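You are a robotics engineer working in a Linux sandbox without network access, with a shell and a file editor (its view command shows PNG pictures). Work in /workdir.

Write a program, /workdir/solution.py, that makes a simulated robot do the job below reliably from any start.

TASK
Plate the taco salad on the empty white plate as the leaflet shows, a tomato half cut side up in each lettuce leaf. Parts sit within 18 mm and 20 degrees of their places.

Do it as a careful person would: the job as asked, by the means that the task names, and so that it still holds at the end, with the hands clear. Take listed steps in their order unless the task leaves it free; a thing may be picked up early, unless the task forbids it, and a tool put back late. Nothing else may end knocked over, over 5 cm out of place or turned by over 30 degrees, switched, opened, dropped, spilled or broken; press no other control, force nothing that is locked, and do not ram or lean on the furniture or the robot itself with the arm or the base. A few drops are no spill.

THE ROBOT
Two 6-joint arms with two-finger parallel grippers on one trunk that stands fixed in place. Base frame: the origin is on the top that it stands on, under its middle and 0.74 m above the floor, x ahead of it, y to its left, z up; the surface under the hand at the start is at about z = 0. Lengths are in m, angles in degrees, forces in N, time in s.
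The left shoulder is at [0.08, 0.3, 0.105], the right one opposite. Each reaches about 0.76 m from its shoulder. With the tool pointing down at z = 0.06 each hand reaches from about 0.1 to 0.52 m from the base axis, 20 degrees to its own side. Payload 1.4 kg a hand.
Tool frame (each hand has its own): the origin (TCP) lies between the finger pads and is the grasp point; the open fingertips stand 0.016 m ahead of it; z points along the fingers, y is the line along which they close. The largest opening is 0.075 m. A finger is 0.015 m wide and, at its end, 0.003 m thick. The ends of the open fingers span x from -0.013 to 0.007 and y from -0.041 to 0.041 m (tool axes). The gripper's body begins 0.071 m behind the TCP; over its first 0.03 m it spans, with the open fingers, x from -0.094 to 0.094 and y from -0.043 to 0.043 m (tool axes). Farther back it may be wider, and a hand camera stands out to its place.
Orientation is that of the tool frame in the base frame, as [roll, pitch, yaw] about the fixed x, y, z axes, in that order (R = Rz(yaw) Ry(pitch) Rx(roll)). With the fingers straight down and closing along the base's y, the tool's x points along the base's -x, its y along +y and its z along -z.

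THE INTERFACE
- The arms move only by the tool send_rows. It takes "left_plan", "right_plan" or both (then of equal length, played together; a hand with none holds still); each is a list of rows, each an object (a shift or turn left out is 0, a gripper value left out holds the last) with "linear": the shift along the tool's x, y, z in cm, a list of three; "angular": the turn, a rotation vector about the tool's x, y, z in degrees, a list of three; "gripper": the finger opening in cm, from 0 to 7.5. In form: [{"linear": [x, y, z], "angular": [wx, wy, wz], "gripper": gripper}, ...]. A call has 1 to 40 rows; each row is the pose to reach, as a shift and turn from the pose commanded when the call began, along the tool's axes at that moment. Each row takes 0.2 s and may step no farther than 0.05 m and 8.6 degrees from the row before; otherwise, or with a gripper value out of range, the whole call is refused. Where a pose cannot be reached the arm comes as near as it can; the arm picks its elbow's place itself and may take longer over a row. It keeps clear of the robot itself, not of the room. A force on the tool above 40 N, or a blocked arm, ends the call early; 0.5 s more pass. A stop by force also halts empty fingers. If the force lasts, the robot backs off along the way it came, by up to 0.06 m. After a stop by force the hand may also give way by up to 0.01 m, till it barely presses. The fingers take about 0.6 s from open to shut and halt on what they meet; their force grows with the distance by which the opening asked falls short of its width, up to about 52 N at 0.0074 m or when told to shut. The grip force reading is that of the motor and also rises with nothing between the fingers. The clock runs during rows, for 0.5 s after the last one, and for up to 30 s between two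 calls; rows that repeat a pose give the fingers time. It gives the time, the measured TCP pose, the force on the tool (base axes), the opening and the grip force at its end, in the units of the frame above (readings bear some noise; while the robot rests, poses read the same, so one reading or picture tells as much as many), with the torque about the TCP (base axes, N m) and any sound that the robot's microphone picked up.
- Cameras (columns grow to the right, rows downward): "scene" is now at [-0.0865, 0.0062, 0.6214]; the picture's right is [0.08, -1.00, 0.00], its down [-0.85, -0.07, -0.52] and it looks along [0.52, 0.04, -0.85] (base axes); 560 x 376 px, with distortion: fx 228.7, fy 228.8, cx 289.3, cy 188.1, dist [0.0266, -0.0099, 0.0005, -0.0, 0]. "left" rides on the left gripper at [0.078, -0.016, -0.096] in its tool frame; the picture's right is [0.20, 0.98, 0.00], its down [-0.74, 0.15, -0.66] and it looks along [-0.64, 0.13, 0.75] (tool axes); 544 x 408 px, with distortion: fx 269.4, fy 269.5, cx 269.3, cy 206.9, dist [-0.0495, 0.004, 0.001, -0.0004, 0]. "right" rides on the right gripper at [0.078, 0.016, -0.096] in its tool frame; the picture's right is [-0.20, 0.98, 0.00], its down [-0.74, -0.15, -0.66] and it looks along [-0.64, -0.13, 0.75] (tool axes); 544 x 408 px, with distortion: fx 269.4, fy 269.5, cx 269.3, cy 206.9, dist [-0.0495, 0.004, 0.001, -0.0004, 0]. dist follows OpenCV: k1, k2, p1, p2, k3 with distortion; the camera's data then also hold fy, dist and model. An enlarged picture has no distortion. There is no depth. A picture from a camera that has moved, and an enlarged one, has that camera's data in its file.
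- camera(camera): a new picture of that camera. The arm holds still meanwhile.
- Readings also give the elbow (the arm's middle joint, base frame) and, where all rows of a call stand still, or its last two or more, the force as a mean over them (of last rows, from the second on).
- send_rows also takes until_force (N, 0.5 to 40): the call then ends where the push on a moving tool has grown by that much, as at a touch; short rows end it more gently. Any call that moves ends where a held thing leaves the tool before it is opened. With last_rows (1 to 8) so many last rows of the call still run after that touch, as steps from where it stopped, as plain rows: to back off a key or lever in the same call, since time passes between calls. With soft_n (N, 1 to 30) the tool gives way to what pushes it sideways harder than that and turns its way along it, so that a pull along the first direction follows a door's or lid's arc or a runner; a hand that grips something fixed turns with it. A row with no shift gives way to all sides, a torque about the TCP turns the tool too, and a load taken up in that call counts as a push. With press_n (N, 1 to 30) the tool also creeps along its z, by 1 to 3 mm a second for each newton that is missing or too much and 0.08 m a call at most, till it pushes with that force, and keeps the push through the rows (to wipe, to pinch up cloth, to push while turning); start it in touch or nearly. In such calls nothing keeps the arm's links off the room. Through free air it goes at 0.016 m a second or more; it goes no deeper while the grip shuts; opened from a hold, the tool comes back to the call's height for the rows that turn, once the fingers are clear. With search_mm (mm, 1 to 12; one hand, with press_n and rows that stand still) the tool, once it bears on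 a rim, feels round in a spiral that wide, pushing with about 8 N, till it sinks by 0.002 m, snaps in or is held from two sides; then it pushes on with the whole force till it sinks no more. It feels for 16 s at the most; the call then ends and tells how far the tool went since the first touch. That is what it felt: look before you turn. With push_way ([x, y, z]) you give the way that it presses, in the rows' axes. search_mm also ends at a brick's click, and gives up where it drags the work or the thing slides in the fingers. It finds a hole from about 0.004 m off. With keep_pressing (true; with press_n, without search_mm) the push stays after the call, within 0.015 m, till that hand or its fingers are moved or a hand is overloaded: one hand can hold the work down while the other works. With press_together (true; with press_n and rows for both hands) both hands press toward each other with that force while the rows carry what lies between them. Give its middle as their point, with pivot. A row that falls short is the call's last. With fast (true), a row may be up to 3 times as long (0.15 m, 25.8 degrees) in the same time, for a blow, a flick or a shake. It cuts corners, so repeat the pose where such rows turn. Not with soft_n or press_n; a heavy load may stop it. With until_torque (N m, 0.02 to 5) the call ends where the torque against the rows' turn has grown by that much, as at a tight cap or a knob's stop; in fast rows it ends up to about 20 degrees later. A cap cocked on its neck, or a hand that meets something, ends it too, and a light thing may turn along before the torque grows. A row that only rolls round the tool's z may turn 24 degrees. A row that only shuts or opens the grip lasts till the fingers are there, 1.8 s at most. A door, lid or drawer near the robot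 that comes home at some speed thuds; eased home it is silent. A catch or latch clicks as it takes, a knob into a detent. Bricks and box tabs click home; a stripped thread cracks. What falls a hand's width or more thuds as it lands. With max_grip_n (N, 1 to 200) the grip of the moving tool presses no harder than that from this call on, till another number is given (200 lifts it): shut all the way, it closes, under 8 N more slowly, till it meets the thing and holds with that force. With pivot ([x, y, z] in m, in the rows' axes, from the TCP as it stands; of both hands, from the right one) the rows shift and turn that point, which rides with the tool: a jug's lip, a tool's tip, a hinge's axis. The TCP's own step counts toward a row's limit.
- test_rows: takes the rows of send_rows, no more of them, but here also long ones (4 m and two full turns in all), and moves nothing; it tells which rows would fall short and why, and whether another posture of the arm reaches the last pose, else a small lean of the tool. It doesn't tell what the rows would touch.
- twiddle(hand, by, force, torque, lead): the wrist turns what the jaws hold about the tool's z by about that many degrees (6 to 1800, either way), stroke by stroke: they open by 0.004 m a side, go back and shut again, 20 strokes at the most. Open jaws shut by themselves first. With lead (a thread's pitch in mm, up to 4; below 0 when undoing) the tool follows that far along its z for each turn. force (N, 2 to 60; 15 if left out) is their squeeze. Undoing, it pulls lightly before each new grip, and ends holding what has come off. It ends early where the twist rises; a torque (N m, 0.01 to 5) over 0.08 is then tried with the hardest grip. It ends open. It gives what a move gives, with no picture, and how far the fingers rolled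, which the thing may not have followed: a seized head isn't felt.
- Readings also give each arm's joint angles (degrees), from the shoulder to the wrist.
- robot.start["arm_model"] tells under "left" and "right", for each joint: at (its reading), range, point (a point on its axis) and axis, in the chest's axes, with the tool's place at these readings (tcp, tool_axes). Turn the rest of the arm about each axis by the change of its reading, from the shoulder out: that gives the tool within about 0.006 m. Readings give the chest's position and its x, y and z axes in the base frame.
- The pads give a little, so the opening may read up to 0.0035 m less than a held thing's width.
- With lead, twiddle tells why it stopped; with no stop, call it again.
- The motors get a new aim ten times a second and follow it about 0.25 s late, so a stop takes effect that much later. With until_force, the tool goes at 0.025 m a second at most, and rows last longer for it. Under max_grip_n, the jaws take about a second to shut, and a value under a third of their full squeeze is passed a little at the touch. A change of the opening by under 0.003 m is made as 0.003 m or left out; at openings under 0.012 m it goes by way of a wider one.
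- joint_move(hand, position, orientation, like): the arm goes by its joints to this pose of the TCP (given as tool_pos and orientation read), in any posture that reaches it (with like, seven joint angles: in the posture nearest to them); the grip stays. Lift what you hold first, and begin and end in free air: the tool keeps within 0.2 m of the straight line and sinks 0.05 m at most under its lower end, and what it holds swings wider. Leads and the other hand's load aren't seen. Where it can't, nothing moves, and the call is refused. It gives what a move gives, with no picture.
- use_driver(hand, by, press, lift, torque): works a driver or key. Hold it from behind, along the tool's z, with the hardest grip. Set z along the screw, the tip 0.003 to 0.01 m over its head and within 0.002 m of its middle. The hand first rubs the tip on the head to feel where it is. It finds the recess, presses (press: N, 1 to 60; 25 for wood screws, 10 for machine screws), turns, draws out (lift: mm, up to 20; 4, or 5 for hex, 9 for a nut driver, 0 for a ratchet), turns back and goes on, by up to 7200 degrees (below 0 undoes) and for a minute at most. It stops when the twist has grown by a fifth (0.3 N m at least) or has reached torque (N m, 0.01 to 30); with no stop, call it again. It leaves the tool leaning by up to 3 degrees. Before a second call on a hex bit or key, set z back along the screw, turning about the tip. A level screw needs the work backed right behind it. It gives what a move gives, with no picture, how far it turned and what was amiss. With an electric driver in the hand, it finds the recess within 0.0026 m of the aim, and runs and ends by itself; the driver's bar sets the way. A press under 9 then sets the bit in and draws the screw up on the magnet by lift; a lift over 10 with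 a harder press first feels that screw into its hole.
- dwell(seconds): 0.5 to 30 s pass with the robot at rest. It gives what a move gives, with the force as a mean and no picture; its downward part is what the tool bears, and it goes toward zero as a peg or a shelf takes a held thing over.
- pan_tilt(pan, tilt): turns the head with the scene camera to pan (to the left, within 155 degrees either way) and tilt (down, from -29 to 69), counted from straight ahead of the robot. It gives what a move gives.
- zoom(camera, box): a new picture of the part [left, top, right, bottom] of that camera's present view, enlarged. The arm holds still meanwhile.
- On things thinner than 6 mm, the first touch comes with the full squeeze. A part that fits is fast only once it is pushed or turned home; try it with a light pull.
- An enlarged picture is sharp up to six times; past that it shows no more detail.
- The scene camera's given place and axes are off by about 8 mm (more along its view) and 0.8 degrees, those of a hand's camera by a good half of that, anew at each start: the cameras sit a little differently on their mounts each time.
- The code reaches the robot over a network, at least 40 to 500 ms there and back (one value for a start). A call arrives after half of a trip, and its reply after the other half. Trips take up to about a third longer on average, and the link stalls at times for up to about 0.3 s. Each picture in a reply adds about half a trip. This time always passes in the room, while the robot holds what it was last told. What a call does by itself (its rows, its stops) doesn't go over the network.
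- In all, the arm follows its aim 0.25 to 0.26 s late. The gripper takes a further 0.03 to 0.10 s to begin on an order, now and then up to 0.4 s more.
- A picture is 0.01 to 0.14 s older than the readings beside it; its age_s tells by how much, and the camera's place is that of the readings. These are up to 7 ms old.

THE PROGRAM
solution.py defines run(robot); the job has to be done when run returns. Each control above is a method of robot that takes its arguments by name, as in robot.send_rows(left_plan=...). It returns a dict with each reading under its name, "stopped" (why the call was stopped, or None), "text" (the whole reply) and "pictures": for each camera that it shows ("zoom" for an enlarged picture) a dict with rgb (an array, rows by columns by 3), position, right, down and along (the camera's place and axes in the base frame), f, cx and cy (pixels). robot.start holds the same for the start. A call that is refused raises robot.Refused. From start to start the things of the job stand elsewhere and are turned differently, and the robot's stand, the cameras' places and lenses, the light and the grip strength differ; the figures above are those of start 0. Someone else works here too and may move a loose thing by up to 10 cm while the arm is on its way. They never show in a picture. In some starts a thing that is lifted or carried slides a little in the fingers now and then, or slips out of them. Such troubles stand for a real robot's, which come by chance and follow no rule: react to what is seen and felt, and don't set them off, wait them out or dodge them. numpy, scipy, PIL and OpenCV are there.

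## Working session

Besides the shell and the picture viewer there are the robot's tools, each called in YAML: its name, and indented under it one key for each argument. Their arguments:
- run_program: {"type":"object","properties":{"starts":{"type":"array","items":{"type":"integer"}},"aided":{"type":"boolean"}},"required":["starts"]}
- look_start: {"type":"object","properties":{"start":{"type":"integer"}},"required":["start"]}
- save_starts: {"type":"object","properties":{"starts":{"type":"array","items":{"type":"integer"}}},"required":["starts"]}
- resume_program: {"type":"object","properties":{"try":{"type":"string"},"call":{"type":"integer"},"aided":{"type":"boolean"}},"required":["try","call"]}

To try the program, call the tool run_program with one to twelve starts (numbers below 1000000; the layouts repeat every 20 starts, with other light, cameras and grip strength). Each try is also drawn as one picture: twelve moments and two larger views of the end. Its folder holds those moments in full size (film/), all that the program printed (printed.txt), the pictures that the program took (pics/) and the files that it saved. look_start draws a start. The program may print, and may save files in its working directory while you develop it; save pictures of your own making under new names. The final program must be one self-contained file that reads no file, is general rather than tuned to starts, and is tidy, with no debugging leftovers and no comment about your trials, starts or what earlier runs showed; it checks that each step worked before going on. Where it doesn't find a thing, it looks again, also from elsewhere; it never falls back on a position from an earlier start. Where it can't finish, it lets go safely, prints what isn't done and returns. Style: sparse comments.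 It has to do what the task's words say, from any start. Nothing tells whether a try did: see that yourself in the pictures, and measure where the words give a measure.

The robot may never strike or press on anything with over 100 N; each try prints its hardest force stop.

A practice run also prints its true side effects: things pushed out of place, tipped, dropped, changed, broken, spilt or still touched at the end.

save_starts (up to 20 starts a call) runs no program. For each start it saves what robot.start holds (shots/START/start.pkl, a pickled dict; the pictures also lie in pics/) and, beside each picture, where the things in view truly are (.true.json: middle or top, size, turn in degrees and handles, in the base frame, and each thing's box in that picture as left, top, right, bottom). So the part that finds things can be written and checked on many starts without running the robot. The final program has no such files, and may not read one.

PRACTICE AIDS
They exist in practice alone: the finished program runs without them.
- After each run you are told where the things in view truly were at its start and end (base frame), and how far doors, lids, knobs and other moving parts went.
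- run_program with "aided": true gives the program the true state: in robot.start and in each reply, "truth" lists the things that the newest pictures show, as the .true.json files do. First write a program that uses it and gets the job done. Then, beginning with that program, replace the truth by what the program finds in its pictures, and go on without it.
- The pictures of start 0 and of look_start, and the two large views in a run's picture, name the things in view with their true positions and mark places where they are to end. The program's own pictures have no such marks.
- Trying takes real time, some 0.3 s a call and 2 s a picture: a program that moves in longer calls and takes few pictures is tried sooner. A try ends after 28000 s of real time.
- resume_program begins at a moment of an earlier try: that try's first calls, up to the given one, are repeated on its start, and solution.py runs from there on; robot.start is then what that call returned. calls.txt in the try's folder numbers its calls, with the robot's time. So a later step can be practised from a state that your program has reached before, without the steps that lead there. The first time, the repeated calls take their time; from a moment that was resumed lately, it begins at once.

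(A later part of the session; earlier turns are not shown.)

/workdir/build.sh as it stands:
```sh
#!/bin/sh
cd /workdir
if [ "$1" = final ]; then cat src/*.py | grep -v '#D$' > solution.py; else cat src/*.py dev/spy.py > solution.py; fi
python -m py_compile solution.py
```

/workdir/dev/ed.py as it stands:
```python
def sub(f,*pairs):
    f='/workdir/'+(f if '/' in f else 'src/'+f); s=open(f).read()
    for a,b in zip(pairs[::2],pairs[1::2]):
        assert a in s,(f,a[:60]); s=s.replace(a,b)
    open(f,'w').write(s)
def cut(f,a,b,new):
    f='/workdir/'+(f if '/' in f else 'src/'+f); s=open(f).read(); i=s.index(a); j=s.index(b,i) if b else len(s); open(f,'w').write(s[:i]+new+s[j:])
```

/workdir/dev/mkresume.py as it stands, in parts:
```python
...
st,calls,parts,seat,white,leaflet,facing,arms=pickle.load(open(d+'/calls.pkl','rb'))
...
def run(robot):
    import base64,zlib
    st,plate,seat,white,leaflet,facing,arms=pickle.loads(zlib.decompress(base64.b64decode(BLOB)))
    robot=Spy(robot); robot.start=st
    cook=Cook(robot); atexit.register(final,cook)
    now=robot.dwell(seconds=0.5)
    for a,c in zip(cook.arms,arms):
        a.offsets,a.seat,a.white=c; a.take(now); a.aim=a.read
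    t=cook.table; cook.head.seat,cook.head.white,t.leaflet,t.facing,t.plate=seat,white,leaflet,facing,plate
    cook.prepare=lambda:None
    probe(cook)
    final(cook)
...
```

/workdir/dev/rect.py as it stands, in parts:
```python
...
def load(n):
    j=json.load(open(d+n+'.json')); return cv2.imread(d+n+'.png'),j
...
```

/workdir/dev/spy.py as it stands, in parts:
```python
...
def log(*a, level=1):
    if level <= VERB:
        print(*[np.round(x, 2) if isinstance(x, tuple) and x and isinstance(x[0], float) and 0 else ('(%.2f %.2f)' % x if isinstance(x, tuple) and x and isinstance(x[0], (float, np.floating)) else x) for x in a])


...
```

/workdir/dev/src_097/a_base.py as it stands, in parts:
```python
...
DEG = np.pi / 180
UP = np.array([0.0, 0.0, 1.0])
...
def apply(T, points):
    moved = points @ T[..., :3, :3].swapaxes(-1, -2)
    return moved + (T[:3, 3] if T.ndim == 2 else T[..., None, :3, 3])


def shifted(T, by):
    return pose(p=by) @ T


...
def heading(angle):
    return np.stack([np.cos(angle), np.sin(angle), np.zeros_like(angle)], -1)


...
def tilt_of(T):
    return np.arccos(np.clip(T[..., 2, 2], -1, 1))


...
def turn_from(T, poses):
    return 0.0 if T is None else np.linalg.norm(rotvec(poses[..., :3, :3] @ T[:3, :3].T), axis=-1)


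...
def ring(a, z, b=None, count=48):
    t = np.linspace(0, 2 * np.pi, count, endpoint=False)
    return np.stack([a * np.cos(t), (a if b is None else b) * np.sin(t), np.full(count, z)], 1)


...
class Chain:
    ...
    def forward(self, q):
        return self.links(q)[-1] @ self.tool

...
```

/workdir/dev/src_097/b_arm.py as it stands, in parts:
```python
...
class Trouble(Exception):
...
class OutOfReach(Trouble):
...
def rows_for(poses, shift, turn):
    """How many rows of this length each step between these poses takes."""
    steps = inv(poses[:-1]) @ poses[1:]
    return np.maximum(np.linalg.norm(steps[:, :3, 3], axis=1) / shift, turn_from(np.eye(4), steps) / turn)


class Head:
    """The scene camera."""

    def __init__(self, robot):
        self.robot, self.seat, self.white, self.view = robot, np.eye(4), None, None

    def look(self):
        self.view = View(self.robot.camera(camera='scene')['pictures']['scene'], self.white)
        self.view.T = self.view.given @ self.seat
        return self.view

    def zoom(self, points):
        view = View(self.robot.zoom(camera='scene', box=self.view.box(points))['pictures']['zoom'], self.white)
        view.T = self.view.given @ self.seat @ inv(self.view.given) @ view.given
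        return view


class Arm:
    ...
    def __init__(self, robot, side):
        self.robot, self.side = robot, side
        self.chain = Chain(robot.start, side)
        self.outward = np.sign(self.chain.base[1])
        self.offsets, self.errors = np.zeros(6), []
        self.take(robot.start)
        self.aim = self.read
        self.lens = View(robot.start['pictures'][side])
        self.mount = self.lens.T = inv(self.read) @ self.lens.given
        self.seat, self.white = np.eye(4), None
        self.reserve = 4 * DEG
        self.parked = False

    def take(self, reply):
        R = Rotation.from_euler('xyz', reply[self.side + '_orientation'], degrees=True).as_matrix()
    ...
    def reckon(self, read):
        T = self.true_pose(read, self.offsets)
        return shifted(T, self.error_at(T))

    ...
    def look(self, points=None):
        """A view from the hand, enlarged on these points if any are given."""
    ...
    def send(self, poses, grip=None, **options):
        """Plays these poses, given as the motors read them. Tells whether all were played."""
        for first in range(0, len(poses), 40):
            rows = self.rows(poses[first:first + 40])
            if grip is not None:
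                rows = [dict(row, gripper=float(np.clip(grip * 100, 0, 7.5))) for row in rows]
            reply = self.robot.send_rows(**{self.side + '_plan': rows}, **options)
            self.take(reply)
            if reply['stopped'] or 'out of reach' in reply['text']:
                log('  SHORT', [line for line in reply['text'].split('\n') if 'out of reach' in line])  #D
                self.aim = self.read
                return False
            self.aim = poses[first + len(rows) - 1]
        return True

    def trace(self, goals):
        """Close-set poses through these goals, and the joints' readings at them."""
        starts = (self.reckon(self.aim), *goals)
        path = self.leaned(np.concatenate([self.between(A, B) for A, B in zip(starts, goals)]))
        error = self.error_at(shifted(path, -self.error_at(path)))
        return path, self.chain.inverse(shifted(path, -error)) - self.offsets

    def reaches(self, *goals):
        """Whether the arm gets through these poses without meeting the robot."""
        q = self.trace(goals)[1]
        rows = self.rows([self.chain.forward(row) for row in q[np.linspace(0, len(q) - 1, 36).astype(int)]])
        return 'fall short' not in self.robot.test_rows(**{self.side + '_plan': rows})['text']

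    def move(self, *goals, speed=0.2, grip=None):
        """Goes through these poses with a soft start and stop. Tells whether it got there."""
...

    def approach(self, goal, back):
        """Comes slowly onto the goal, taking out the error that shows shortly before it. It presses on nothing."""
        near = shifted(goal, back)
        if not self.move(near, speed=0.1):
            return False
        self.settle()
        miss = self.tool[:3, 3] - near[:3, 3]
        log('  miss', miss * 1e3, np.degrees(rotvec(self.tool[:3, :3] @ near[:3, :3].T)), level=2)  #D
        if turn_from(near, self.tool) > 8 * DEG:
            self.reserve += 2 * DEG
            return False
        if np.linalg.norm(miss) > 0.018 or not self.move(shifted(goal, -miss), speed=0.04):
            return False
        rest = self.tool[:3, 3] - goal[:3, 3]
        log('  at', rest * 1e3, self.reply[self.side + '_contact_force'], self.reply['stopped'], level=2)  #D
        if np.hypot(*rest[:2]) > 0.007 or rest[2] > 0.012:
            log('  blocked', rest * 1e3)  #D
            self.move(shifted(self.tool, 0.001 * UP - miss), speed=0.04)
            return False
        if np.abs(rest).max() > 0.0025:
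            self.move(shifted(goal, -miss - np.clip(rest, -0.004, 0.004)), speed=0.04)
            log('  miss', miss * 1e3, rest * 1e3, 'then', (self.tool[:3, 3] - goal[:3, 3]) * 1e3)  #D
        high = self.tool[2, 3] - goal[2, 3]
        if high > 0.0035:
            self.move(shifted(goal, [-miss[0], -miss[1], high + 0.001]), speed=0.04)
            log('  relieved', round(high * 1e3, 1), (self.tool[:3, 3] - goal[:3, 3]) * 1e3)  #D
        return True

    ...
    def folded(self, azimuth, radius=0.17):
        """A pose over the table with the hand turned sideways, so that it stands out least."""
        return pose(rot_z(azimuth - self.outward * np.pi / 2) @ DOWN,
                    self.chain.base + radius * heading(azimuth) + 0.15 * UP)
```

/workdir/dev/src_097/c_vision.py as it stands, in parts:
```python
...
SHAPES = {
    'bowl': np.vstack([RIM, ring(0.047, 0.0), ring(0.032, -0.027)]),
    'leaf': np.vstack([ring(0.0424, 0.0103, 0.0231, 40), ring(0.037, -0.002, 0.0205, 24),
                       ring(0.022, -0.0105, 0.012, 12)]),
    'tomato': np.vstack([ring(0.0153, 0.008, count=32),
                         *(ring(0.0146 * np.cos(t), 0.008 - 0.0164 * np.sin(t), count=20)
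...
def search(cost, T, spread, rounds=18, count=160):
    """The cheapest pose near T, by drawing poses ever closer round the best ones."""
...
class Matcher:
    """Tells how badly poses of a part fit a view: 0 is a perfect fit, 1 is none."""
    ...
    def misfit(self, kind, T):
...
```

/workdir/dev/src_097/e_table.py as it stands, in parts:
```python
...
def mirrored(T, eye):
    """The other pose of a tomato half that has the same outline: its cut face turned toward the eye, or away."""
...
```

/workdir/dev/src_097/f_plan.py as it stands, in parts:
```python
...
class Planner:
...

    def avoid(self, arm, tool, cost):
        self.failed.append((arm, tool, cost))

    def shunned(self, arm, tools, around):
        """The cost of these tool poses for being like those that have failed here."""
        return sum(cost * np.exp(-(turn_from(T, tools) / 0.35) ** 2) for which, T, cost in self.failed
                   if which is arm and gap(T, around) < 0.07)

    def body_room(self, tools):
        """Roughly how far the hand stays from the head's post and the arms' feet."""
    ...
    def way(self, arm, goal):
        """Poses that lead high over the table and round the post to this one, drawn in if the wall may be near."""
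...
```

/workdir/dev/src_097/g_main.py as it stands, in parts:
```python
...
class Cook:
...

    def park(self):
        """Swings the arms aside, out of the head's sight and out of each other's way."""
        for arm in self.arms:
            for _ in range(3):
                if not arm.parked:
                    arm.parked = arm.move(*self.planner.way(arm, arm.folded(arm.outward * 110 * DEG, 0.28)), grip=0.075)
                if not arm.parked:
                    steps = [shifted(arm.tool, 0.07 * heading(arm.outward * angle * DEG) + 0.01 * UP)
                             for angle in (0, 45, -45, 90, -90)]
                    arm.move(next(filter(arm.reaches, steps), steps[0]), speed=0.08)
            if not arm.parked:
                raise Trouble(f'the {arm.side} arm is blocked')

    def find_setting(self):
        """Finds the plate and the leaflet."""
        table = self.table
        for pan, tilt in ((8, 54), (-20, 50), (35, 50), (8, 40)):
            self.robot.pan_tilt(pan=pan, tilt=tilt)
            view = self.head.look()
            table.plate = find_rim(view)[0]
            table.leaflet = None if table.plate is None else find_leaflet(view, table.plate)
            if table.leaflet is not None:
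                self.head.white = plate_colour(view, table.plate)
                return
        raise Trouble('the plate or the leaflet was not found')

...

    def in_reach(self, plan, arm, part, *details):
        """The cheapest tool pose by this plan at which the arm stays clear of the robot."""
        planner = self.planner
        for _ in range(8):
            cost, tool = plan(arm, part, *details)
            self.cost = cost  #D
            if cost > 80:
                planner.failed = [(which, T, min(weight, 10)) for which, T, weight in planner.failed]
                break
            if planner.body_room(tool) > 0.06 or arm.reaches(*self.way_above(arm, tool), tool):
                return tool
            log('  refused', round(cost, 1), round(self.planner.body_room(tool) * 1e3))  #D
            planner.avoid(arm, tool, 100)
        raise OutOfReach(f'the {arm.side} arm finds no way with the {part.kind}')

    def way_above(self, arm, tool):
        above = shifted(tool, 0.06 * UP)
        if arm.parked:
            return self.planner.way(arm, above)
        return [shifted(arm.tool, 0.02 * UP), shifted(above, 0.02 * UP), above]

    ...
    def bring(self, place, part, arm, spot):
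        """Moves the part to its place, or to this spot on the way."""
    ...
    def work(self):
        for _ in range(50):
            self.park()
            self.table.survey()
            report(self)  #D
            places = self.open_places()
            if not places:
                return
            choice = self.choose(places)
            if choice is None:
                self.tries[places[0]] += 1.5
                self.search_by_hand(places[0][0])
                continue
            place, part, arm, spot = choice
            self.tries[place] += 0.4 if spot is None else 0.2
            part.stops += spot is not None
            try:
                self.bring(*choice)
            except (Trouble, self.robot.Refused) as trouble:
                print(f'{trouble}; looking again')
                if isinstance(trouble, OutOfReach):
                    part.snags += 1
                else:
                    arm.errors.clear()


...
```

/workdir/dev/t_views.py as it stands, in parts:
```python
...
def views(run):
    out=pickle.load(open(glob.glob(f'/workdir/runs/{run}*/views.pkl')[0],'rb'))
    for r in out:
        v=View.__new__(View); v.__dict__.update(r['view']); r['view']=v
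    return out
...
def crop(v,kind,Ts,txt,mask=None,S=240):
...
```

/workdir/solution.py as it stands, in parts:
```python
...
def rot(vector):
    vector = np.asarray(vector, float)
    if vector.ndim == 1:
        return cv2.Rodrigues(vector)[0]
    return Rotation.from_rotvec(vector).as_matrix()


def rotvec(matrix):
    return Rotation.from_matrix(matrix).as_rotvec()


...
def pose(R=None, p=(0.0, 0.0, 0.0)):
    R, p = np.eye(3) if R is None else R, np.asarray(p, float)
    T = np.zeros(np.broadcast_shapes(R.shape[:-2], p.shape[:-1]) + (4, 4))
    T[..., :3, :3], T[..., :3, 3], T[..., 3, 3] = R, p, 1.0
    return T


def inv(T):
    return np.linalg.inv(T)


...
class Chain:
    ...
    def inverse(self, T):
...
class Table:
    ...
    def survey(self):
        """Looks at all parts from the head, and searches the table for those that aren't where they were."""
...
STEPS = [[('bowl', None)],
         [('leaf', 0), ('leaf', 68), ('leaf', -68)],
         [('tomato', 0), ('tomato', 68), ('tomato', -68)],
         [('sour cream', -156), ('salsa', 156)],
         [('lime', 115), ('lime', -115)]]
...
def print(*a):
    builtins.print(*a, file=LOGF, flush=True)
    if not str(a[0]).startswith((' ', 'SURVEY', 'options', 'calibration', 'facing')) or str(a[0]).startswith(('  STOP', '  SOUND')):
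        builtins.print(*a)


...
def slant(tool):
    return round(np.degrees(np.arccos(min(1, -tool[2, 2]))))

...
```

```bash
cd /workdir/dev; cat > e.py <<'E'
from ed import *
sub('f_plan.py', """    def avoid(self, arm, tool, cost):
        self.failed.append((arm, tool, cost))
""", """    def avoid(self, arm, tool, cost, spread=0.25):
        self.failed.append((arm, tool, cost, spread))
""", """        return sum(cost * np.exp(-(turn_from(T, tools) / 0.35) ** 2) for which, T, cost in self.failed
""", """        return sum(cost / (1 + (turn_from(T, tools) / spread) ** 2) for which, T, cost, spread in self.failed
""")
cut('g_main.py', "    def in_reach(", "    def way_above(", '''    def in_reach(self, plan, arm, part, *details):
        """The cheapest tool pose by this plan at which the arm stays clear of the robot."""
        planner = self.planner
        for _ in range(24):
            cost, tool = plan(arm, part, *details)
            self.cost = cost  #D
            if cost > 80:
                planner.failed = [(which, T, min(weight, 10), spread) for which, T, weight, spread in planner.failed]
                break
            if planner.body_room(tool) > 0.06 or arm.reaches(*self.way_above(arm, tool), tool, play=0.004):
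                return tool
            log('  refused', round(cost, 1), round(self.planner.body_room(tool) * 1e3))  #D
            planner.avoid(arm, tool, 100, spread=0.04)
        raise OutOfReach(f'the {arm.side} arm finds no way with the {part.kind}')

''')
cut('g_main.py', "    def park(", "    def find_setting(", '''    def park(self):
        """Swings the arms aside, out of the head's sight and out of each other's way."""
        for arm in self.arms:
            for escape in (arm.retrace, arm.sidestep, arm.sidestep, None):
                if not arm.parked:
                    arm.parked = arm.move(*self.planner.way(arm, arm.folded(arm.outward * 110 * DEG, 0.28)), grip=0.075)
                if not arm.parked and escape:
                    escape()
            if not arm.parked:
                raise Trouble(f'the {arm.side} arm is blocked')
            arm.trail = [arm.aim]

''')
sub('b_arm.py', """        self.parked = False

    def take""", """        self.parked, self.trail = False, [self.aim]

    def take""", """                self.aim = self.read
                return False
            self.aim = poses[first + len(rows) - 1]
""", """                self.aim = self.read
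                self.trail.extend(batch[:steps_to(self.aim, batch).argmin()])
                return False
            self.aim = batch[-1]
            self.trail.extend(batch)
""", """            rows = self.rows(poses[first:first + 40])
""", """            batch = np.array(poses[first:first + 40])
            rows = self.rows(batch)
""", """    def reaches(self, *goals):
        \"\"\"Whether the arm gets through these poses without meeting the robot.\"\"\"
        q = self.trace(goals)[1]
        rows = self.rows([self.chain.forward(row) for row in q[np.linspace(0, len(q) - 1, 36).astype(int)]])
        return 'fall short' not in self.robot.test_rows(**{self.side + '_plan': rows})['text']
""", """    def reaches(self, *goals, play=0.0):
        \"\"\"Whether the arm gets through these poses without meeting the robot, with this play round the last.\"\"\"
        q = self.trace(goals)[1]
        poses = [self.chain.forward(row) for row in q[np.linspace(0, len(q) - 1, 36).astype(int)]]
        rows = self.rows([*poses, *shifted(poses[-1], ring(play, -play / 2, count=4))])
        return 'fall short' not in self.robot.test_rows(**{self.side + '_plan': rows})['text']
""", """    def approach(self, goal, back):
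""", """    def retrace(self):
        \"\"\"Goes back by the way it came from its parking place, leaving out the loops.\"\"\"
        trail, poses = np.array(self.trail), [self.aim]
        while len(trail):
            steps = steps_to(poses[-1], trail)
            first = np.argmax(steps <= max(steps.min(), 0.5))
            poses.append(trail[first])
            trail = trail[:first]
        log('  retrace', len(self.trail), len(poses), rows_for(np.array(poses), 0.049, 8.4 * DEG).max())  #D
        self.send(poses[1:], 0.075)

    def sidestep(self):
        steps = [shifted(self.tool, 0.07 * heading(self.outward * angle * DEG) + 0.01 * UP)
                 for angle in (0, 45, -45, 90, -90)]
        self.move(next(filter(self.reaches, steps), steps[0]), speed=0.08)

    def approach(self, goal, back):
""", """class Head:
""", """def steps_to(T, poses):
    \"\"\"How many of the longest rows lie between T and each of these poses.\"\"\"
    return np.maximum(np.linalg.norm((poses - T)[:, :3, 3], axis=1) / 0.049, turn_from(T, poses) / (8.4 * DEG))


class Head:
""")
E
python e.py; grep -n "rows_for\|\.failed" ../src/*.py
```

```text
../src/b_arm.py:31:def rows_for(poses, shift, turn):
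../src/b_arm.py:208:        along = np.r_[0, np.cumsum(np.maximum(rows_for(path, 0.2 * speed, 7.5 * DEG), elbow) + 1e-9)]
../src/b_arm.py:215:            if rows_for(poses, 0.049, 8.4 * DEG).max() < 1:
../src/b_arm.py:227:        log('  retrace', len(self.trail), len(poses), rows_for(np.array(poses), 0.049, 8.4 * DEG).max())  #D
../src/f_plan.py:67:        self.failed = []
../src/f_plan.py:70:        self.failed.append((arm, tool, cost, spread))
../src/f_plan.py:74:        return sum(cost / (1 + (turn_from(T, tools) / spread) ** 2) for which, T, cost, spread in self.failed
../src/g_main.py:178:                planner.failed = [(which, T, min(weight, 10), spread) for which, T, weight, spread in planner.failed]
```

```bash
cd /workdir/dev; cat > e.py <<'E'
from ed import *
cut('b_arm.py', "    def retrace(", "    def sidestep(", '''    def retrace(self):
        """Goes back by the way it came from its parking place, leaving out the loops."""
        trail, poses = np.array(self.trail), [self.aim]
        while len(trail):
            distances = apart(poses[-1], trail)
            first = np.argmax(distances <= max(distances.min(), 0.02))
            poses.append(trail[first])
            trail = trail[:first]
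        log('  retrace', len(self.trail), len(poses))  #D
        self.move(*map(self.reckon, poses[1:]), speed=0.12, grip=0.075)

''')
cut('b_arm.py', "def steps_to(", "class Head:", '''def apart(T, poses):
    """How far a hand's parts move, roughly, between T and each of these poses."""
    return np.maximum(np.linalg.norm((poses - T)[:, :3, 3], axis=1), 0.2 * turn_from(T, poses))


''')
sub('b_arm.py', "batch[:steps_to(self.aim, batch).argmin()]", "batch[:apart(self.aim, batch).argmin()]")
sub('g_main.py', "(arm.retrace, arm.sidestep, arm.sidestep, None)", "(arm.sidestep, arm.retrace, arm.sidestep, None)")
E
python e.py; python - <<'E'
import json
C=[json.load(open(f'/workdir/runs/097_start334/pics/{n}_zoom.json')) for n in (383,394,402)]
open('/workdir/dev/probes/stuck.py','w').write(f'''
CAMS={C!r}
def probe(cook):
    global VERB
    VERB = 2
    del STEPS[3:]
    for a in cook.arms: a.parked, a.trail = True, [a.aim]
    cook.table.survey()
    arm = cook.arms[1]
    for c in CAMS:
        T = arm.reckon(pose(rot(rotvec(np.array([c['right'], c['down'], c['along']]).T)), c['position']) @ inv(arm.mount))
        print('goal', T[:3, 3] * 1e3, slant(T), arm.chain.inverse(T) / DEG, arm.move(*cook.way_above(arm, shifted(T, -0.06 * UP))))
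    print(arm.move(shifted(T, -0.02 * UP), speed=0.05))
    arm.look()
    try:
        cook.park()
        print('parked')
        cook.work()
        cook.park()
    except Trouble as t:
        print('gave up', t)
''')
E
sed -i 's/a.take(now); a.aim=a.read/a.take(now); a.aim=a.read; a.trail=[a.aim]/' mkresume.py
python mkresume.py 098_start334 probes/stuck.py; python -m py_compile ../solution.py && echo ok
```

```text
ok
```

resume_program:
  try: "097_start334"
  call: 311
  aided: true

```text
start 334: the program ran to its end; ended at 792 s after 252 calls; force stops 0; side effects: none; picture: runs/102_start334/film.png
truly, at the start (base frame, m): serving plate middle [0.39, 0.113, 0.012], turned -138.0 degrees; filled tortilla bowl middle [0.66, 0.354, 0.034], turned -158.0 degrees; salsa pot middle [0.406, 0.377, 0.015], turned 48.0 degrees; sour cream pot middle [0.537, 0.289, 0.022], turned -126.0 degrees; lettuce leaf middle [0.169, 0.037, 0.018], turned 164.0 degrees; vine tomato half middle [0.044, -0.144, 0.01], turned -50.0 degrees; lettuce leaf middle [0.194, -0.087, 0.018], turned 135.0 degrees; vine tomato half middle [0.201, -0.277, 0.01], turned -179.0 degrees; lettuce leaf middle [0.296, -0.136, 0.018], turned -23.0 degrees; vine tomato half middle [0.17, -0.134, 0.015], turned -135.0 degrees; lime wedge middle [0.11, -0.117, 0.019], turned -135.0 degrees; lime wedge middle [0.072, -0.078, 0.019], turned -129.0 degrees; prep board middle [0.606, 0.291, 0.004], turned -142.0 degrees; prep board middle [0.18, -0.103, 0.004], turned -135.0 degrees; plating leaflet middle [0.584, -0.093, 0.133], turned -135.0 degrees; checked tea towel middle [0.78, 0.472, 0.024], its own corners [[0.769, 0.411, 0.001], [0.706, 0.57, 0.001], [0.679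, 0.478, 0.001], [0.956, 0.386, 0.001]], 17% lying open
truly, at the end (base frame, m): serving plate middle [0.366, 0.195, 0.012], turned -138.0 degrees; filled tortilla bowl middle [0.361, 0.191, 0.033], turned -133.0 degrees; salsa pot middle [0.406, 0.377, 0.015], turned 48.0 degrees; sour cream pot middle [0.537, 0.289, 0.022], turned -126.0 degrees; lettuce leaf middle [0.452, 0.231, 0.017], turned 113.0 degrees; vine tomato half middle [0.454, 0.228, 0.017], turned 47.0 degrees; lettuce leaf middle [0.33, 0.108, 0.017], turned -22.0 degrees; vine tomato half middle [0.432, 0.129, 0.017], turned 14.0 degrees; lettuce leaf middle [0.434, 0.132, 0.017], turned -128.0 degrees; vine tomato half middle [0.331, 0.108, 0.017], turned -113.0 degrees; lime wedge middle [0.11, -0.119, 0.019], turned -135.0 degrees; lime wedge middle [0.071, -0.08, 0.019], turned -129.0 degrees
goal [  34.6 -147.5   83.1] 19 [ 71.6 -14.9 131.6  69.   71.7  28.4] True
goal [  36.2 -148.1   83.3] 14 [ 90.3  -5.9 122.8  73.5  80.7  -5.4] True
goal [  32.5 -151.2   82.2] 37 [128.9 -12.  130.7  72.5 125.3  42.3] True
True
parked
the left arm finds no way with the tomato; looking again
the tomato does not show clearly; looking again
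the left arm finds no way with the tomato; looking again
the left arm finds no way with the tomato; looking again
the tomato does not show clearly; looking again
the tomato does not show clearly; looking again
FINAL tries {('tomato', 68): 3.0} cpu 45
SCORE bow6/2 lea4/7 lea2/0 lea3/1 tom2 tom5 tom3
```

```bash
cd /workdir; grep -v "  try " $(ls -d runs/*_start334 | tail -1)/log.txt | cut -c1-170 | awk '/refused/{printf "%s/%s ", $2,$3; next} {print}'
```

```text
goal [  34.6 -147.5   83.1] 19 [ 71.6 -14.9 131.6  69.   71.7  28.4] True
goal [  36.2 -148.1   83.3] 14 [ 90.3  -5.9 122.8  73.5  80.7  -5.4] True
goal [  32.5 -151.2   82.2] 37 [128.9 -12.  130.7  72.5 125.3  42.3] True
True
parked
SURVEY 22 11  worst bowl 0.48 bow2/5 lea4/3 lea1/3 lea1/4 tom5/2 tom4/2
options [(7.2, 68, 'l', False), (44.7, 68, 'r', False)]
2.8/12 3.2/11 5.6/9 6.1/10 7.8/10 8.7/23 9.7/6 11.6/20 12.2/34 13.2/6 14.9/2 15.5/12 16.2/16 16.3/18 17.3/11 17.7/7 18.9/-4 21.6/6 21.9/10 22.2/-3 23.2/19 23.7/-1 25.5/0 26.3/13 the left arm finds no way with the tomato; looking again
SURVEY 49 11  worst bowl 0.49 bow2/5 lea4/4 lea1/3 lea1/4 tom5/2 tom4/2
options [(11.5, 68, 'r', True), (24.6, 68, 'l', True)]
1.1/13 1.2/20 2.1/10 3.0/25 3.5/10 4.1/11 4.2/7 4.9/7 5.0/17 5.3/23 5.9/13   hover tomato True (0.03 1.00) shift [ 0.2 -4.6  1.6] z 1.7 tilt 17 | err [-0.9 -6.9  0.2] yaw 33 ttilt 40 z 0.01
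  hover tomato True (0.09 1.00) shift [-1.   3.9  1.9] z 2.9 tilt 36 | err [-2.   1.6  2.1] yaw 20 ttilt 40 z 0.01
  hover tomato True (0.17 1.00) shift [-2.5 -4.6  1.6] z 5.3 tilt 0 | err [-3.5 -6.9  3.7] yaw 11 ttilt 40 z 0.01
the tomato does not show clearly; looking again
SURVEY 79 11  worst bowl 0.48 bow2/5 lea4/3 lea1/3 lea1/4 tom5/2 tom4/2
options [(34.9, 68, 'l', False), (54.9, 68, 'r', False)]
27.4/38 27.8/-2 28.4/-5 30.8/10 31.2/-8 31.5/27 32.0/26 35.1/24 36.1/-3 36.2/15 37.2/13 38.9/-4 39.9/13 41.1/4 41.3/1 42.8/-11 44.0/8 46.4/12 47.0/18 47.0/-10 47.7/-9 49.0/27 49.1/-13 50.2/-4 the left arm finds no way with the tomato; looking again
SURVEY 106 11  worst bowl 0.48 bow2/5 lea4/4 lea1/3 lea1/4 tom5/2 tom4/2
options [(35.3, 68, 'l', False), (55.1, 68, 'r', False)]
24.9/27 34.7/12 37.6/28 44.3/22 45.9/10 46.9/12 47.5/4 51.7/15 52.1/22 52.5/-15 52.8/-9 53.1/-9 54.0/2 54.3/-4 54.7/8 57.0/11 58.4/21 60.2/-17 61.4/11 62.4/16 63.0/-8 63.7/-18 64.8/16 66.6/19 the left arm finds no way with the tomato; looking again
SURVEY 133 11  worst bowl 0.48 bow2/5 lea4/4 lea1/3 lea1/4 tom5/2 tom4/2
options [(16.8, 68, 'r', True), (58.7, 68, 'r', False)]
  hover tomato True (0.02 1.00) shift [-0.7 -4.6  1.3] z 2.0 tilt 15 | err [-1.7 -6.8  0.4] yaw -19 ttilt 40 z 0.01
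3.5/21   hover tomato True (0.08 1.00) shift [0.3 3.9 1.6] z 2.7 tilt 36 | err [-0.8  1.7  2. ] yaw -35 ttilt 40 z 0.01
  hover tomato True (0.15 1.00) shift [-3.6 -4.3  1. ] z 4.7 tilt 0 | err [-4.7 -6.5  3. ] yaw -25 ttilt 40 z 0.01
the tomato does not show clearly; looking again
SURVEY 153 11  worst bowl 0.49 bow2/5 lea4/3 lea1/3 lea1/4 tom5/2 tom4/2
options [(17.0, 68, 'r', True), (41.1, 68, 'l', True)]
  hover tomato True (0.03 1.00) shift [-0.4 -4.7  0.8] z 1.6 tilt 16 | err [-1.6 -6.8  0.1] yaw -34 ttilt 40 z 0.01
  hover tomato True (0.08 1.00) shift [0.5 3.8 1.8] z 2.7 tilt 36 | err [-0.7  1.7  1.9] yaw -34 ttilt 40 z 0.01
  hover tomato True (0.16 1.00) shift [-3.7 -4.1  1.1] z 4.7 tilt 0 | err [-4.9 -6.2  3. ] yaw -43 ttilt 40 z 0.01
the tomato does not show clearly; looking again
SURVEY 172 11  worst bowl 0.5 bow2/5 lea4/3 lea1/3 lea1/4 tom5/2 tom4/2
options [(16.9, 68, 'r', True), (42.2, 68, 'l', True)]
  hover tomato True (0.02 1.00) shift [-0.2 -4.5  1.1] z 2.0 tilt 15 | err [-1.4 -6.6  0.4] yaw -62 ttilt 40 z 0.01
  hover tomato True (0.08 1.00) shift [-0.2  3.8  1.4] z 2.6 tilt 36 | err [-1.4  1.7  1.9] yaw -66 ttilt 40 z 0.01
8.3/30 9.3/6 10.0/14 10.3/9 10.6/16 10.8/8 12.0/13 12.5/7 13.1/20   hover tomato True (0.03 1.00) shift [1.3 2.1 1.1] z 3.6 tilt 37 | err [0.1 0.  2.9] yaw -65 ttilt 40 z 0.01
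  miss [-2.1 -0.5  0.8] [0.3 0.1 0.1]
  at [-1.5  0.2  1.9] [-1.0, -1.2, 5.0] None
  touch 29.0 0.8
  shut True 0.028 4.7 tilt 21 opening 52 elbow 142
  set down 0.6 tilt 10 lean 10 off [0.  0.  0.1] elbow 90
  detour 25 41.56 8.77
  in hand 0.07 [-0.5  0.3 -0.3] [-0.1 -0.   0.1] 0.028 4.5 | err [-5.6 -2.6  1.7] yaw -75 ttilt 9 z 0.065
  rim [41, 41] 42 [-0.5  1.7 -0.3]
  set down 0.7 tilt 10 lean 10 off [0.  0.  0.1] elbow 90
  miss [-1.8  0.4  1.4] [ 0.3 -0.1 -0.1]
  at [-0.2  0.7  0.6] [0.2, 0.1, 0.8] None
  rim [42, 42] 42 [-0.5  0.6 -0.3]
  put (0.11 1.00) [-1.3  1.2  3.3] yaw -30 tilt 0 | err [-5.3 -1.2  3.7] yaw -76 ttilt 0 z 0.008
SURVEY 223 11  worst leaf 0.52 bow2/5 lea4/3 lea1/3 lea1/5 tom5/2 tom4/2
options [(3.1, 68, 'l', False), (44.5, 68, 'r', False)]
  hover tomato True (0.03 1.00) shift [-2.8  2.1  1.8] z 2.2 tilt 0 | err [-6.8  0.3  2.6] yaw -83 ttilt 0 z 0.008
  miss [ 1.4 -0.8  3.3] [-0.3 -0.5 -0.2]
  at [-0.7  0.6 -1.2] [-0.5, 0.1, 0.4] None
  shut True 0.0293 1.4 tilt 0 opening 52 elbow 123
  set down 1.0 tilt 0 lean 0 off [0. 0. 0.] elbow 78
  detour 33 5.63 1.98
  in hand 0.11 [ 0.1  0.9 -0. ] [-0.  -0.1  0. ] 0.0293 1.2 | err [-6.2  2.4  0. ] yaw -83 ttilt 1 z 0.09
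  rim [51, 51] 51 [ 0.7 -4.7  0.6]
  leaf 1.03 0.93 3.8
  set down 0.9 tilt 0 lean 0 off [0. 0. 0.] elbow 78
  miss [0.3 0.2 2.7] [-0.1 -0.4  0.2]
  at [ 1.5 -0.5  0.4] [0.3, 0.4, 1.1] None
  rim [58, 58] 59 [ 0.9 -4.3  0.2]
  put (0.11 1.00) [ 4.1 -4.4 -2.2] yaw -46 tilt 0 | err [-4.8 -1.8 -1.8] yaw -70 ttilt 0 z 0.017
SURVEY 251 11  worst bowl 0.52 bow3/5 lea4/4 lea1/3 lea1/4 tom5/2 tom4/3 tom4/2
FINAL tries {('tomato', 68): 3.0} cpu 45
SCORE bow6/2 lea4/7 lea2/0 lea3/1 tom2 tom5 tom3
```

```bash
cd /workdir/dev; cat > e.py <<'E'
from ed import *
sub('g_main.py', """            part.stops += spot is not None
            try:
                self.bring(*choice)
""", """            try:
                self.bring(*choice)
                part.stops += spot is not None
""")
E
python e.py; cd ..; ./build.sh; cd dev; cat > t_x.py <<'E'
from rep import *
np.set_printoptions(precision=2,suppress=True,linewidth=200)
V=[v for v in views('102_start334') if v['label']=='hover'][:3]
ims=[]
for v in V:
    view=v['view']; M=Matcher(view,v['T'][:3,3]); eye=view.T[:3,3]
    Ts=[]
    for g in (v['T'],mirrored(v['T'],eye),v['before']):
        T=search(lambda P:M.misfit('tomato',P)+0.02*((apply(P,SHAPES['tomato'][::3])[...,2].min(1)-0.002)/0.006)**2,g,[.002,.002,.002,.15,.15,.05],12)
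        Ts.append(T); s=(eye-T[:3,3])/np.linalg.norm(eye-T[:3,3])
        print(v['n'],'axis',T[:3,2],'tilt %.0f'%(tilt_of(T)/DEG),'misfit %.3f'%M.misfit('tomato',T[None])[0],'off sight %.0f'%np.degrees(np.arccos(s@T[:3,2])),'pos',T[:3,3]*1e3)
    print('  before',v['before'][:3,2],'got',v['T'][:3,2],'sight',s)
    ims.append(crop(view,'tomato',Ts[:2],str(v['n']),M.masks['ripe'],S=330))
cv2.imwrite('/workdir/pics/x.png',np.hstack(ims)[...,::-1])
E
python t_x.py; cat t_tom.py | head -40
```

```text
65 axis [-0.28  0.04  0.96] tilt 17 misfit 0.008 off sight 14 pos [  38.59 -146.48   11.29]
65 axis [ 0.51  0.41 -0.75] tilt 139 misfit 0.083 off sight 162 pos [  32.37 -149.66   23.9 ]
65 axis [-0.46 -0.4   0.8 ] tilt 37 misfit 0.008 off sight 14 pos [  39.89 -143.45   12.07]
  before [-0.43 -0.37  0.82] got [-0.29 -0.    0.96] sight [-0.39 -0.2   0.9 ]
69 axis [-0.4  -0.43  0.81] tilt 36 misfit 0.035 off sight 43 pos [  38.23 -137.61   12.61]
69 axis [-0.94  0.07 -0.32] tilt 109 misfit 0.088 off sight 127 pos [  41.58 -140.5    19.05]
69 axis [-0.41 -0.43  0.8 ] tilt 36 misfit 0.038 off sight 43 pos [  38.26 -137.69   12.71]
  before [-0.29 -0.    0.96] got [-0.4  -0.43  0.81] sight [ 0.33 -0.4   0.86]
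73 axis [-0.23 -0.04  0.97] tilt 13 misfit 0.008 off sight 13 pos [  39.18 -144.97   11.09]
73 axis [ 0.5   0.39 -0.78] tilt 141 misfit 0.078 off sight 165 pos [  33.49 -148.51   23.83]
73 axis [-0.45 -0.4   0.79] tilt 37 misfit 0.008 off sight 13 pos [  40.8  -142.44   12.06]
  before [-0.4  -0.43  0.81] got [0. 0. 1.] sight [-0.36 -0.24  0.9 ]
from rep import *
import re
# per tomato set-down: truth before / after in the leaf's radial (out) / tangential frame
rows=[]
for d in sorted(glob.glob('/workdir/runs/'+sys.argv[1]+'/views.pkl')):
    V=pickle.load(open(d,'rb')); name=d.split('/')[3]
    L=[l for l in open(d.replace('views.pkl','log.txt')) if l.startswith(('  set down','  put'))]
    downs=[L[i-1] if i and L[i-1].startswith('  set down') else '' for i,l in enumerate(L) if l.startswith('  put')]
    k=-1
    for a,b in zip(V,V[1:]):
        if b['label']!='put': continue
        k+=1
        if a['label']!='hand' or b['kind']!='tomato': continue
        pl=[t for t in b['truth'] if 'plate' in t['name']]
        if not pl: continue
        pl=np.array(pl[0]['centre'])
        tgt=b['before'][:3,3]
        if not 0.07<np.linalg.norm((tgt-pl)[:2])<0.125: continue
        def near(tr,kind,p):
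            c=[t for t in tr if KIND.get(t['name'])==kind]
            return min(c,key=lambda t:np.linalg.norm((t['centre']-p)[:2])) if c else None
        l0,l1,t1=near(a['truth'],'leaf',tgt),near(b['truth'],'leaf',tgt),near(b['truth'],'tomato',tgt)
        if not(l0 and l1 and t1) or np.linalg.norm((l0['centre']-tgt)[:2])>0.03: continue
        out=(np.array(l0['centre'])-pl)*[1,1,0]; r0=np.linalg.norm(out); out/=r0; R=np.array([out,np.cross(UP,out)])
        m=re.search(r'set down (\S+) tilt (\d+) lean (\d+).*elbow (\d+)',downs[k])
        ty=R@b['tool'][:3,1]; tz=R@b['tool'][:3,2]; tx=R@b['tool'][:3,0]
        row=np.r_[r0*1e3,R@(np.array(l1['centre'])-l0['centre'])*1e3,R@(np.array(t1['centre'])-l0['centre'])*1e3,R@(np.array(t1['centre'])-l1['centre'])*1e3]
        rows.append(row)
        print(name[4:],b['side'][0],'r0 %.0f leafmove %s tom-leaf0 %s tom-leaf1 %s'%(row[0],row[1:3].round(),row[3:5].round(),row[5:7].round()),m.groups() if m else '','y',ty.round(1),'z',tz.round(1),'x',tx.round(1))
rows=np.array(rows); print(rows.mean(0),rows.std(0))
```

View /workdir/pics/x.png

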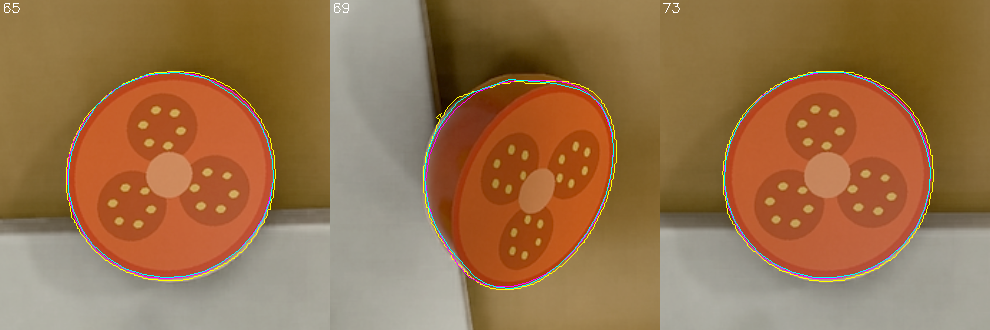

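```bash
cd /workdir; ls; wc -l src/*.py; diff -r src dev/src_097 | head -200
```

```text
__pycache__
build.sh
dev
pics
runs
shots
solution.py
src
start0
  216 src/a_base.py
  286 src/b_arm.py
  256 src/c_vision.py
  160 src/d_calib.py
  266 src/e_table.py
  237 src/f_plan.py
  466 src/g_main.py
 1887 total
diff -r src/b_arm.py dev/src_097/b_arm.py
37,41d36
< def apart(T, poses):
<     """How far a hand's parts move, roughly, between T and each of these poses."""
<     return np.maximum(np.linalg.norm((poses - T)[:, :3, 3], axis=1), 0.2 * turn_from(T, poses))
< 
< 
73c68
<         self.parked, self.trail = False, [self.aim]
---
>         self.parked = False
175,176c170
<             batch = np.array(poses[first:first + 40])
<             rows = self.rows(batch)
---
>             rows = self.rows(poses[first:first + 40])
184d177
<                 self.trail.extend(batch[:apart(self.aim, batch).argmin()])
186,187c179
<             self.aim = batch[-1]
<             self.trail.extend(batch)
---
>             self.aim = poses[first + len(rows) - 1]
197,198c189,190
<     def reaches(self, *goals, play=0.0):
<         """Whether the arm gets through these poses without meeting the robot, with this play round the last."""
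---
>     def reaches(self, *goals):
>         """Whether the arm gets through these poses without meeting the robot."""
200,201c192
<         poses = [self.chain.forward(row) for row in q[np.linspace(0, len(q) - 1, 36).astype(int)]]
<         rows = self.rows([*poses, *shifted(poses[-1], ring(play, -play / 2, count=4))])
---
>         rows = self.rows([self.chain.forward(row) for row in q[np.linspace(0, len(q) - 1, 36).astype(int)]])
218,233d208
< 
<     def retrace(self):
<         """Goes back by the way it came from its parking place, leaving out the loops."""
<         trail, poses = np.array(self.trail), [self.aim]
<         while len(trail):
<             distances = apart(poses[-1], trail)
<             first = np.argmax(distances <= max(distances.min(), 0.02))
<             poses.append(trail[first])
<             trail = trail[:first]
<         log('  retrace', len(self.trail), len(poses))  #D
<         self.move(*map(self.reckon, poses[1:]), speed=0.12, grip=0.075)
< 
<     def sidestep(self):
<         steps = [shifted(self.tool, 0.07 * heading(self.outward * angle * DEG) + 0.01 * UP)
<                  for angle in (0, 45, -45, 90, -90)]
<         self.move(next(filter(self.reaches, steps), steps[0]), speed=0.08)
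diff -r src/f_plan.py dev/src_097/f_plan.py
69,70c69,70
<     def avoid(self, arm, tool, cost, spread=0.25):
<         self.failed.append((arm, tool, cost, spread))
---
>     def avoid(self, arm, tool, cost):
>         self.failed.append((arm, tool, cost))
74c74
<         return sum(cost / (1 + (turn_from(T, tools) / spread) ** 2) for which, T, cost, spread in self.failed
---
>         return sum(cost * np.exp(-(turn_from(T, tools) / 0.35) ** 2) for which, T, cost in self.failed
diff -r src/g_main.py dev/src_097/g_main.py
26c26
<             for escape in (arm.sidestep, arm.retrace, arm.sidestep, None):
---
>             for _ in range(3):
29,30c29,32
<                 if not arm.parked and escape:
<                     escape()
---
>                 if not arm.parked:
>                     steps = [shifted(arm.tool, 0.07 * heading(arm.outward * angle * DEG) + 0.01 * UP)
>                              for angle in (0, 45, -45, 90, -90)]
>                     arm.move(next(filter(arm.reaches, steps), steps[0]), speed=0.08)
33d34
<             arm.trail = [arm.aim]
174c175
<         for _ in range(24):
---
>         for _ in range(8):
178c179
<                 planner.failed = [(which, T, min(weight, 10), spread) for which, T, weight, spread in planner.failed]
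---
>                 planner.failed = [(which, T, min(weight, 10)) for which, T, weight in planner.failed]
180c181
<             if planner.body_room(tool) > 0.06 or arm.reaches(*self.way_above(arm, tool), tool, play=0.004):
---
>             if planner.body_room(tool) > 0.06 or arm.reaches(*self.way_above(arm, tool), tool):
183c184
<             planner.avoid(arm, tool, 100, spread=0.04)
---
>             planner.avoid(arm, tool, 100)
406a408
>             part.stops += spot is not None
409d410
<                 part.stops += spot is not None
```

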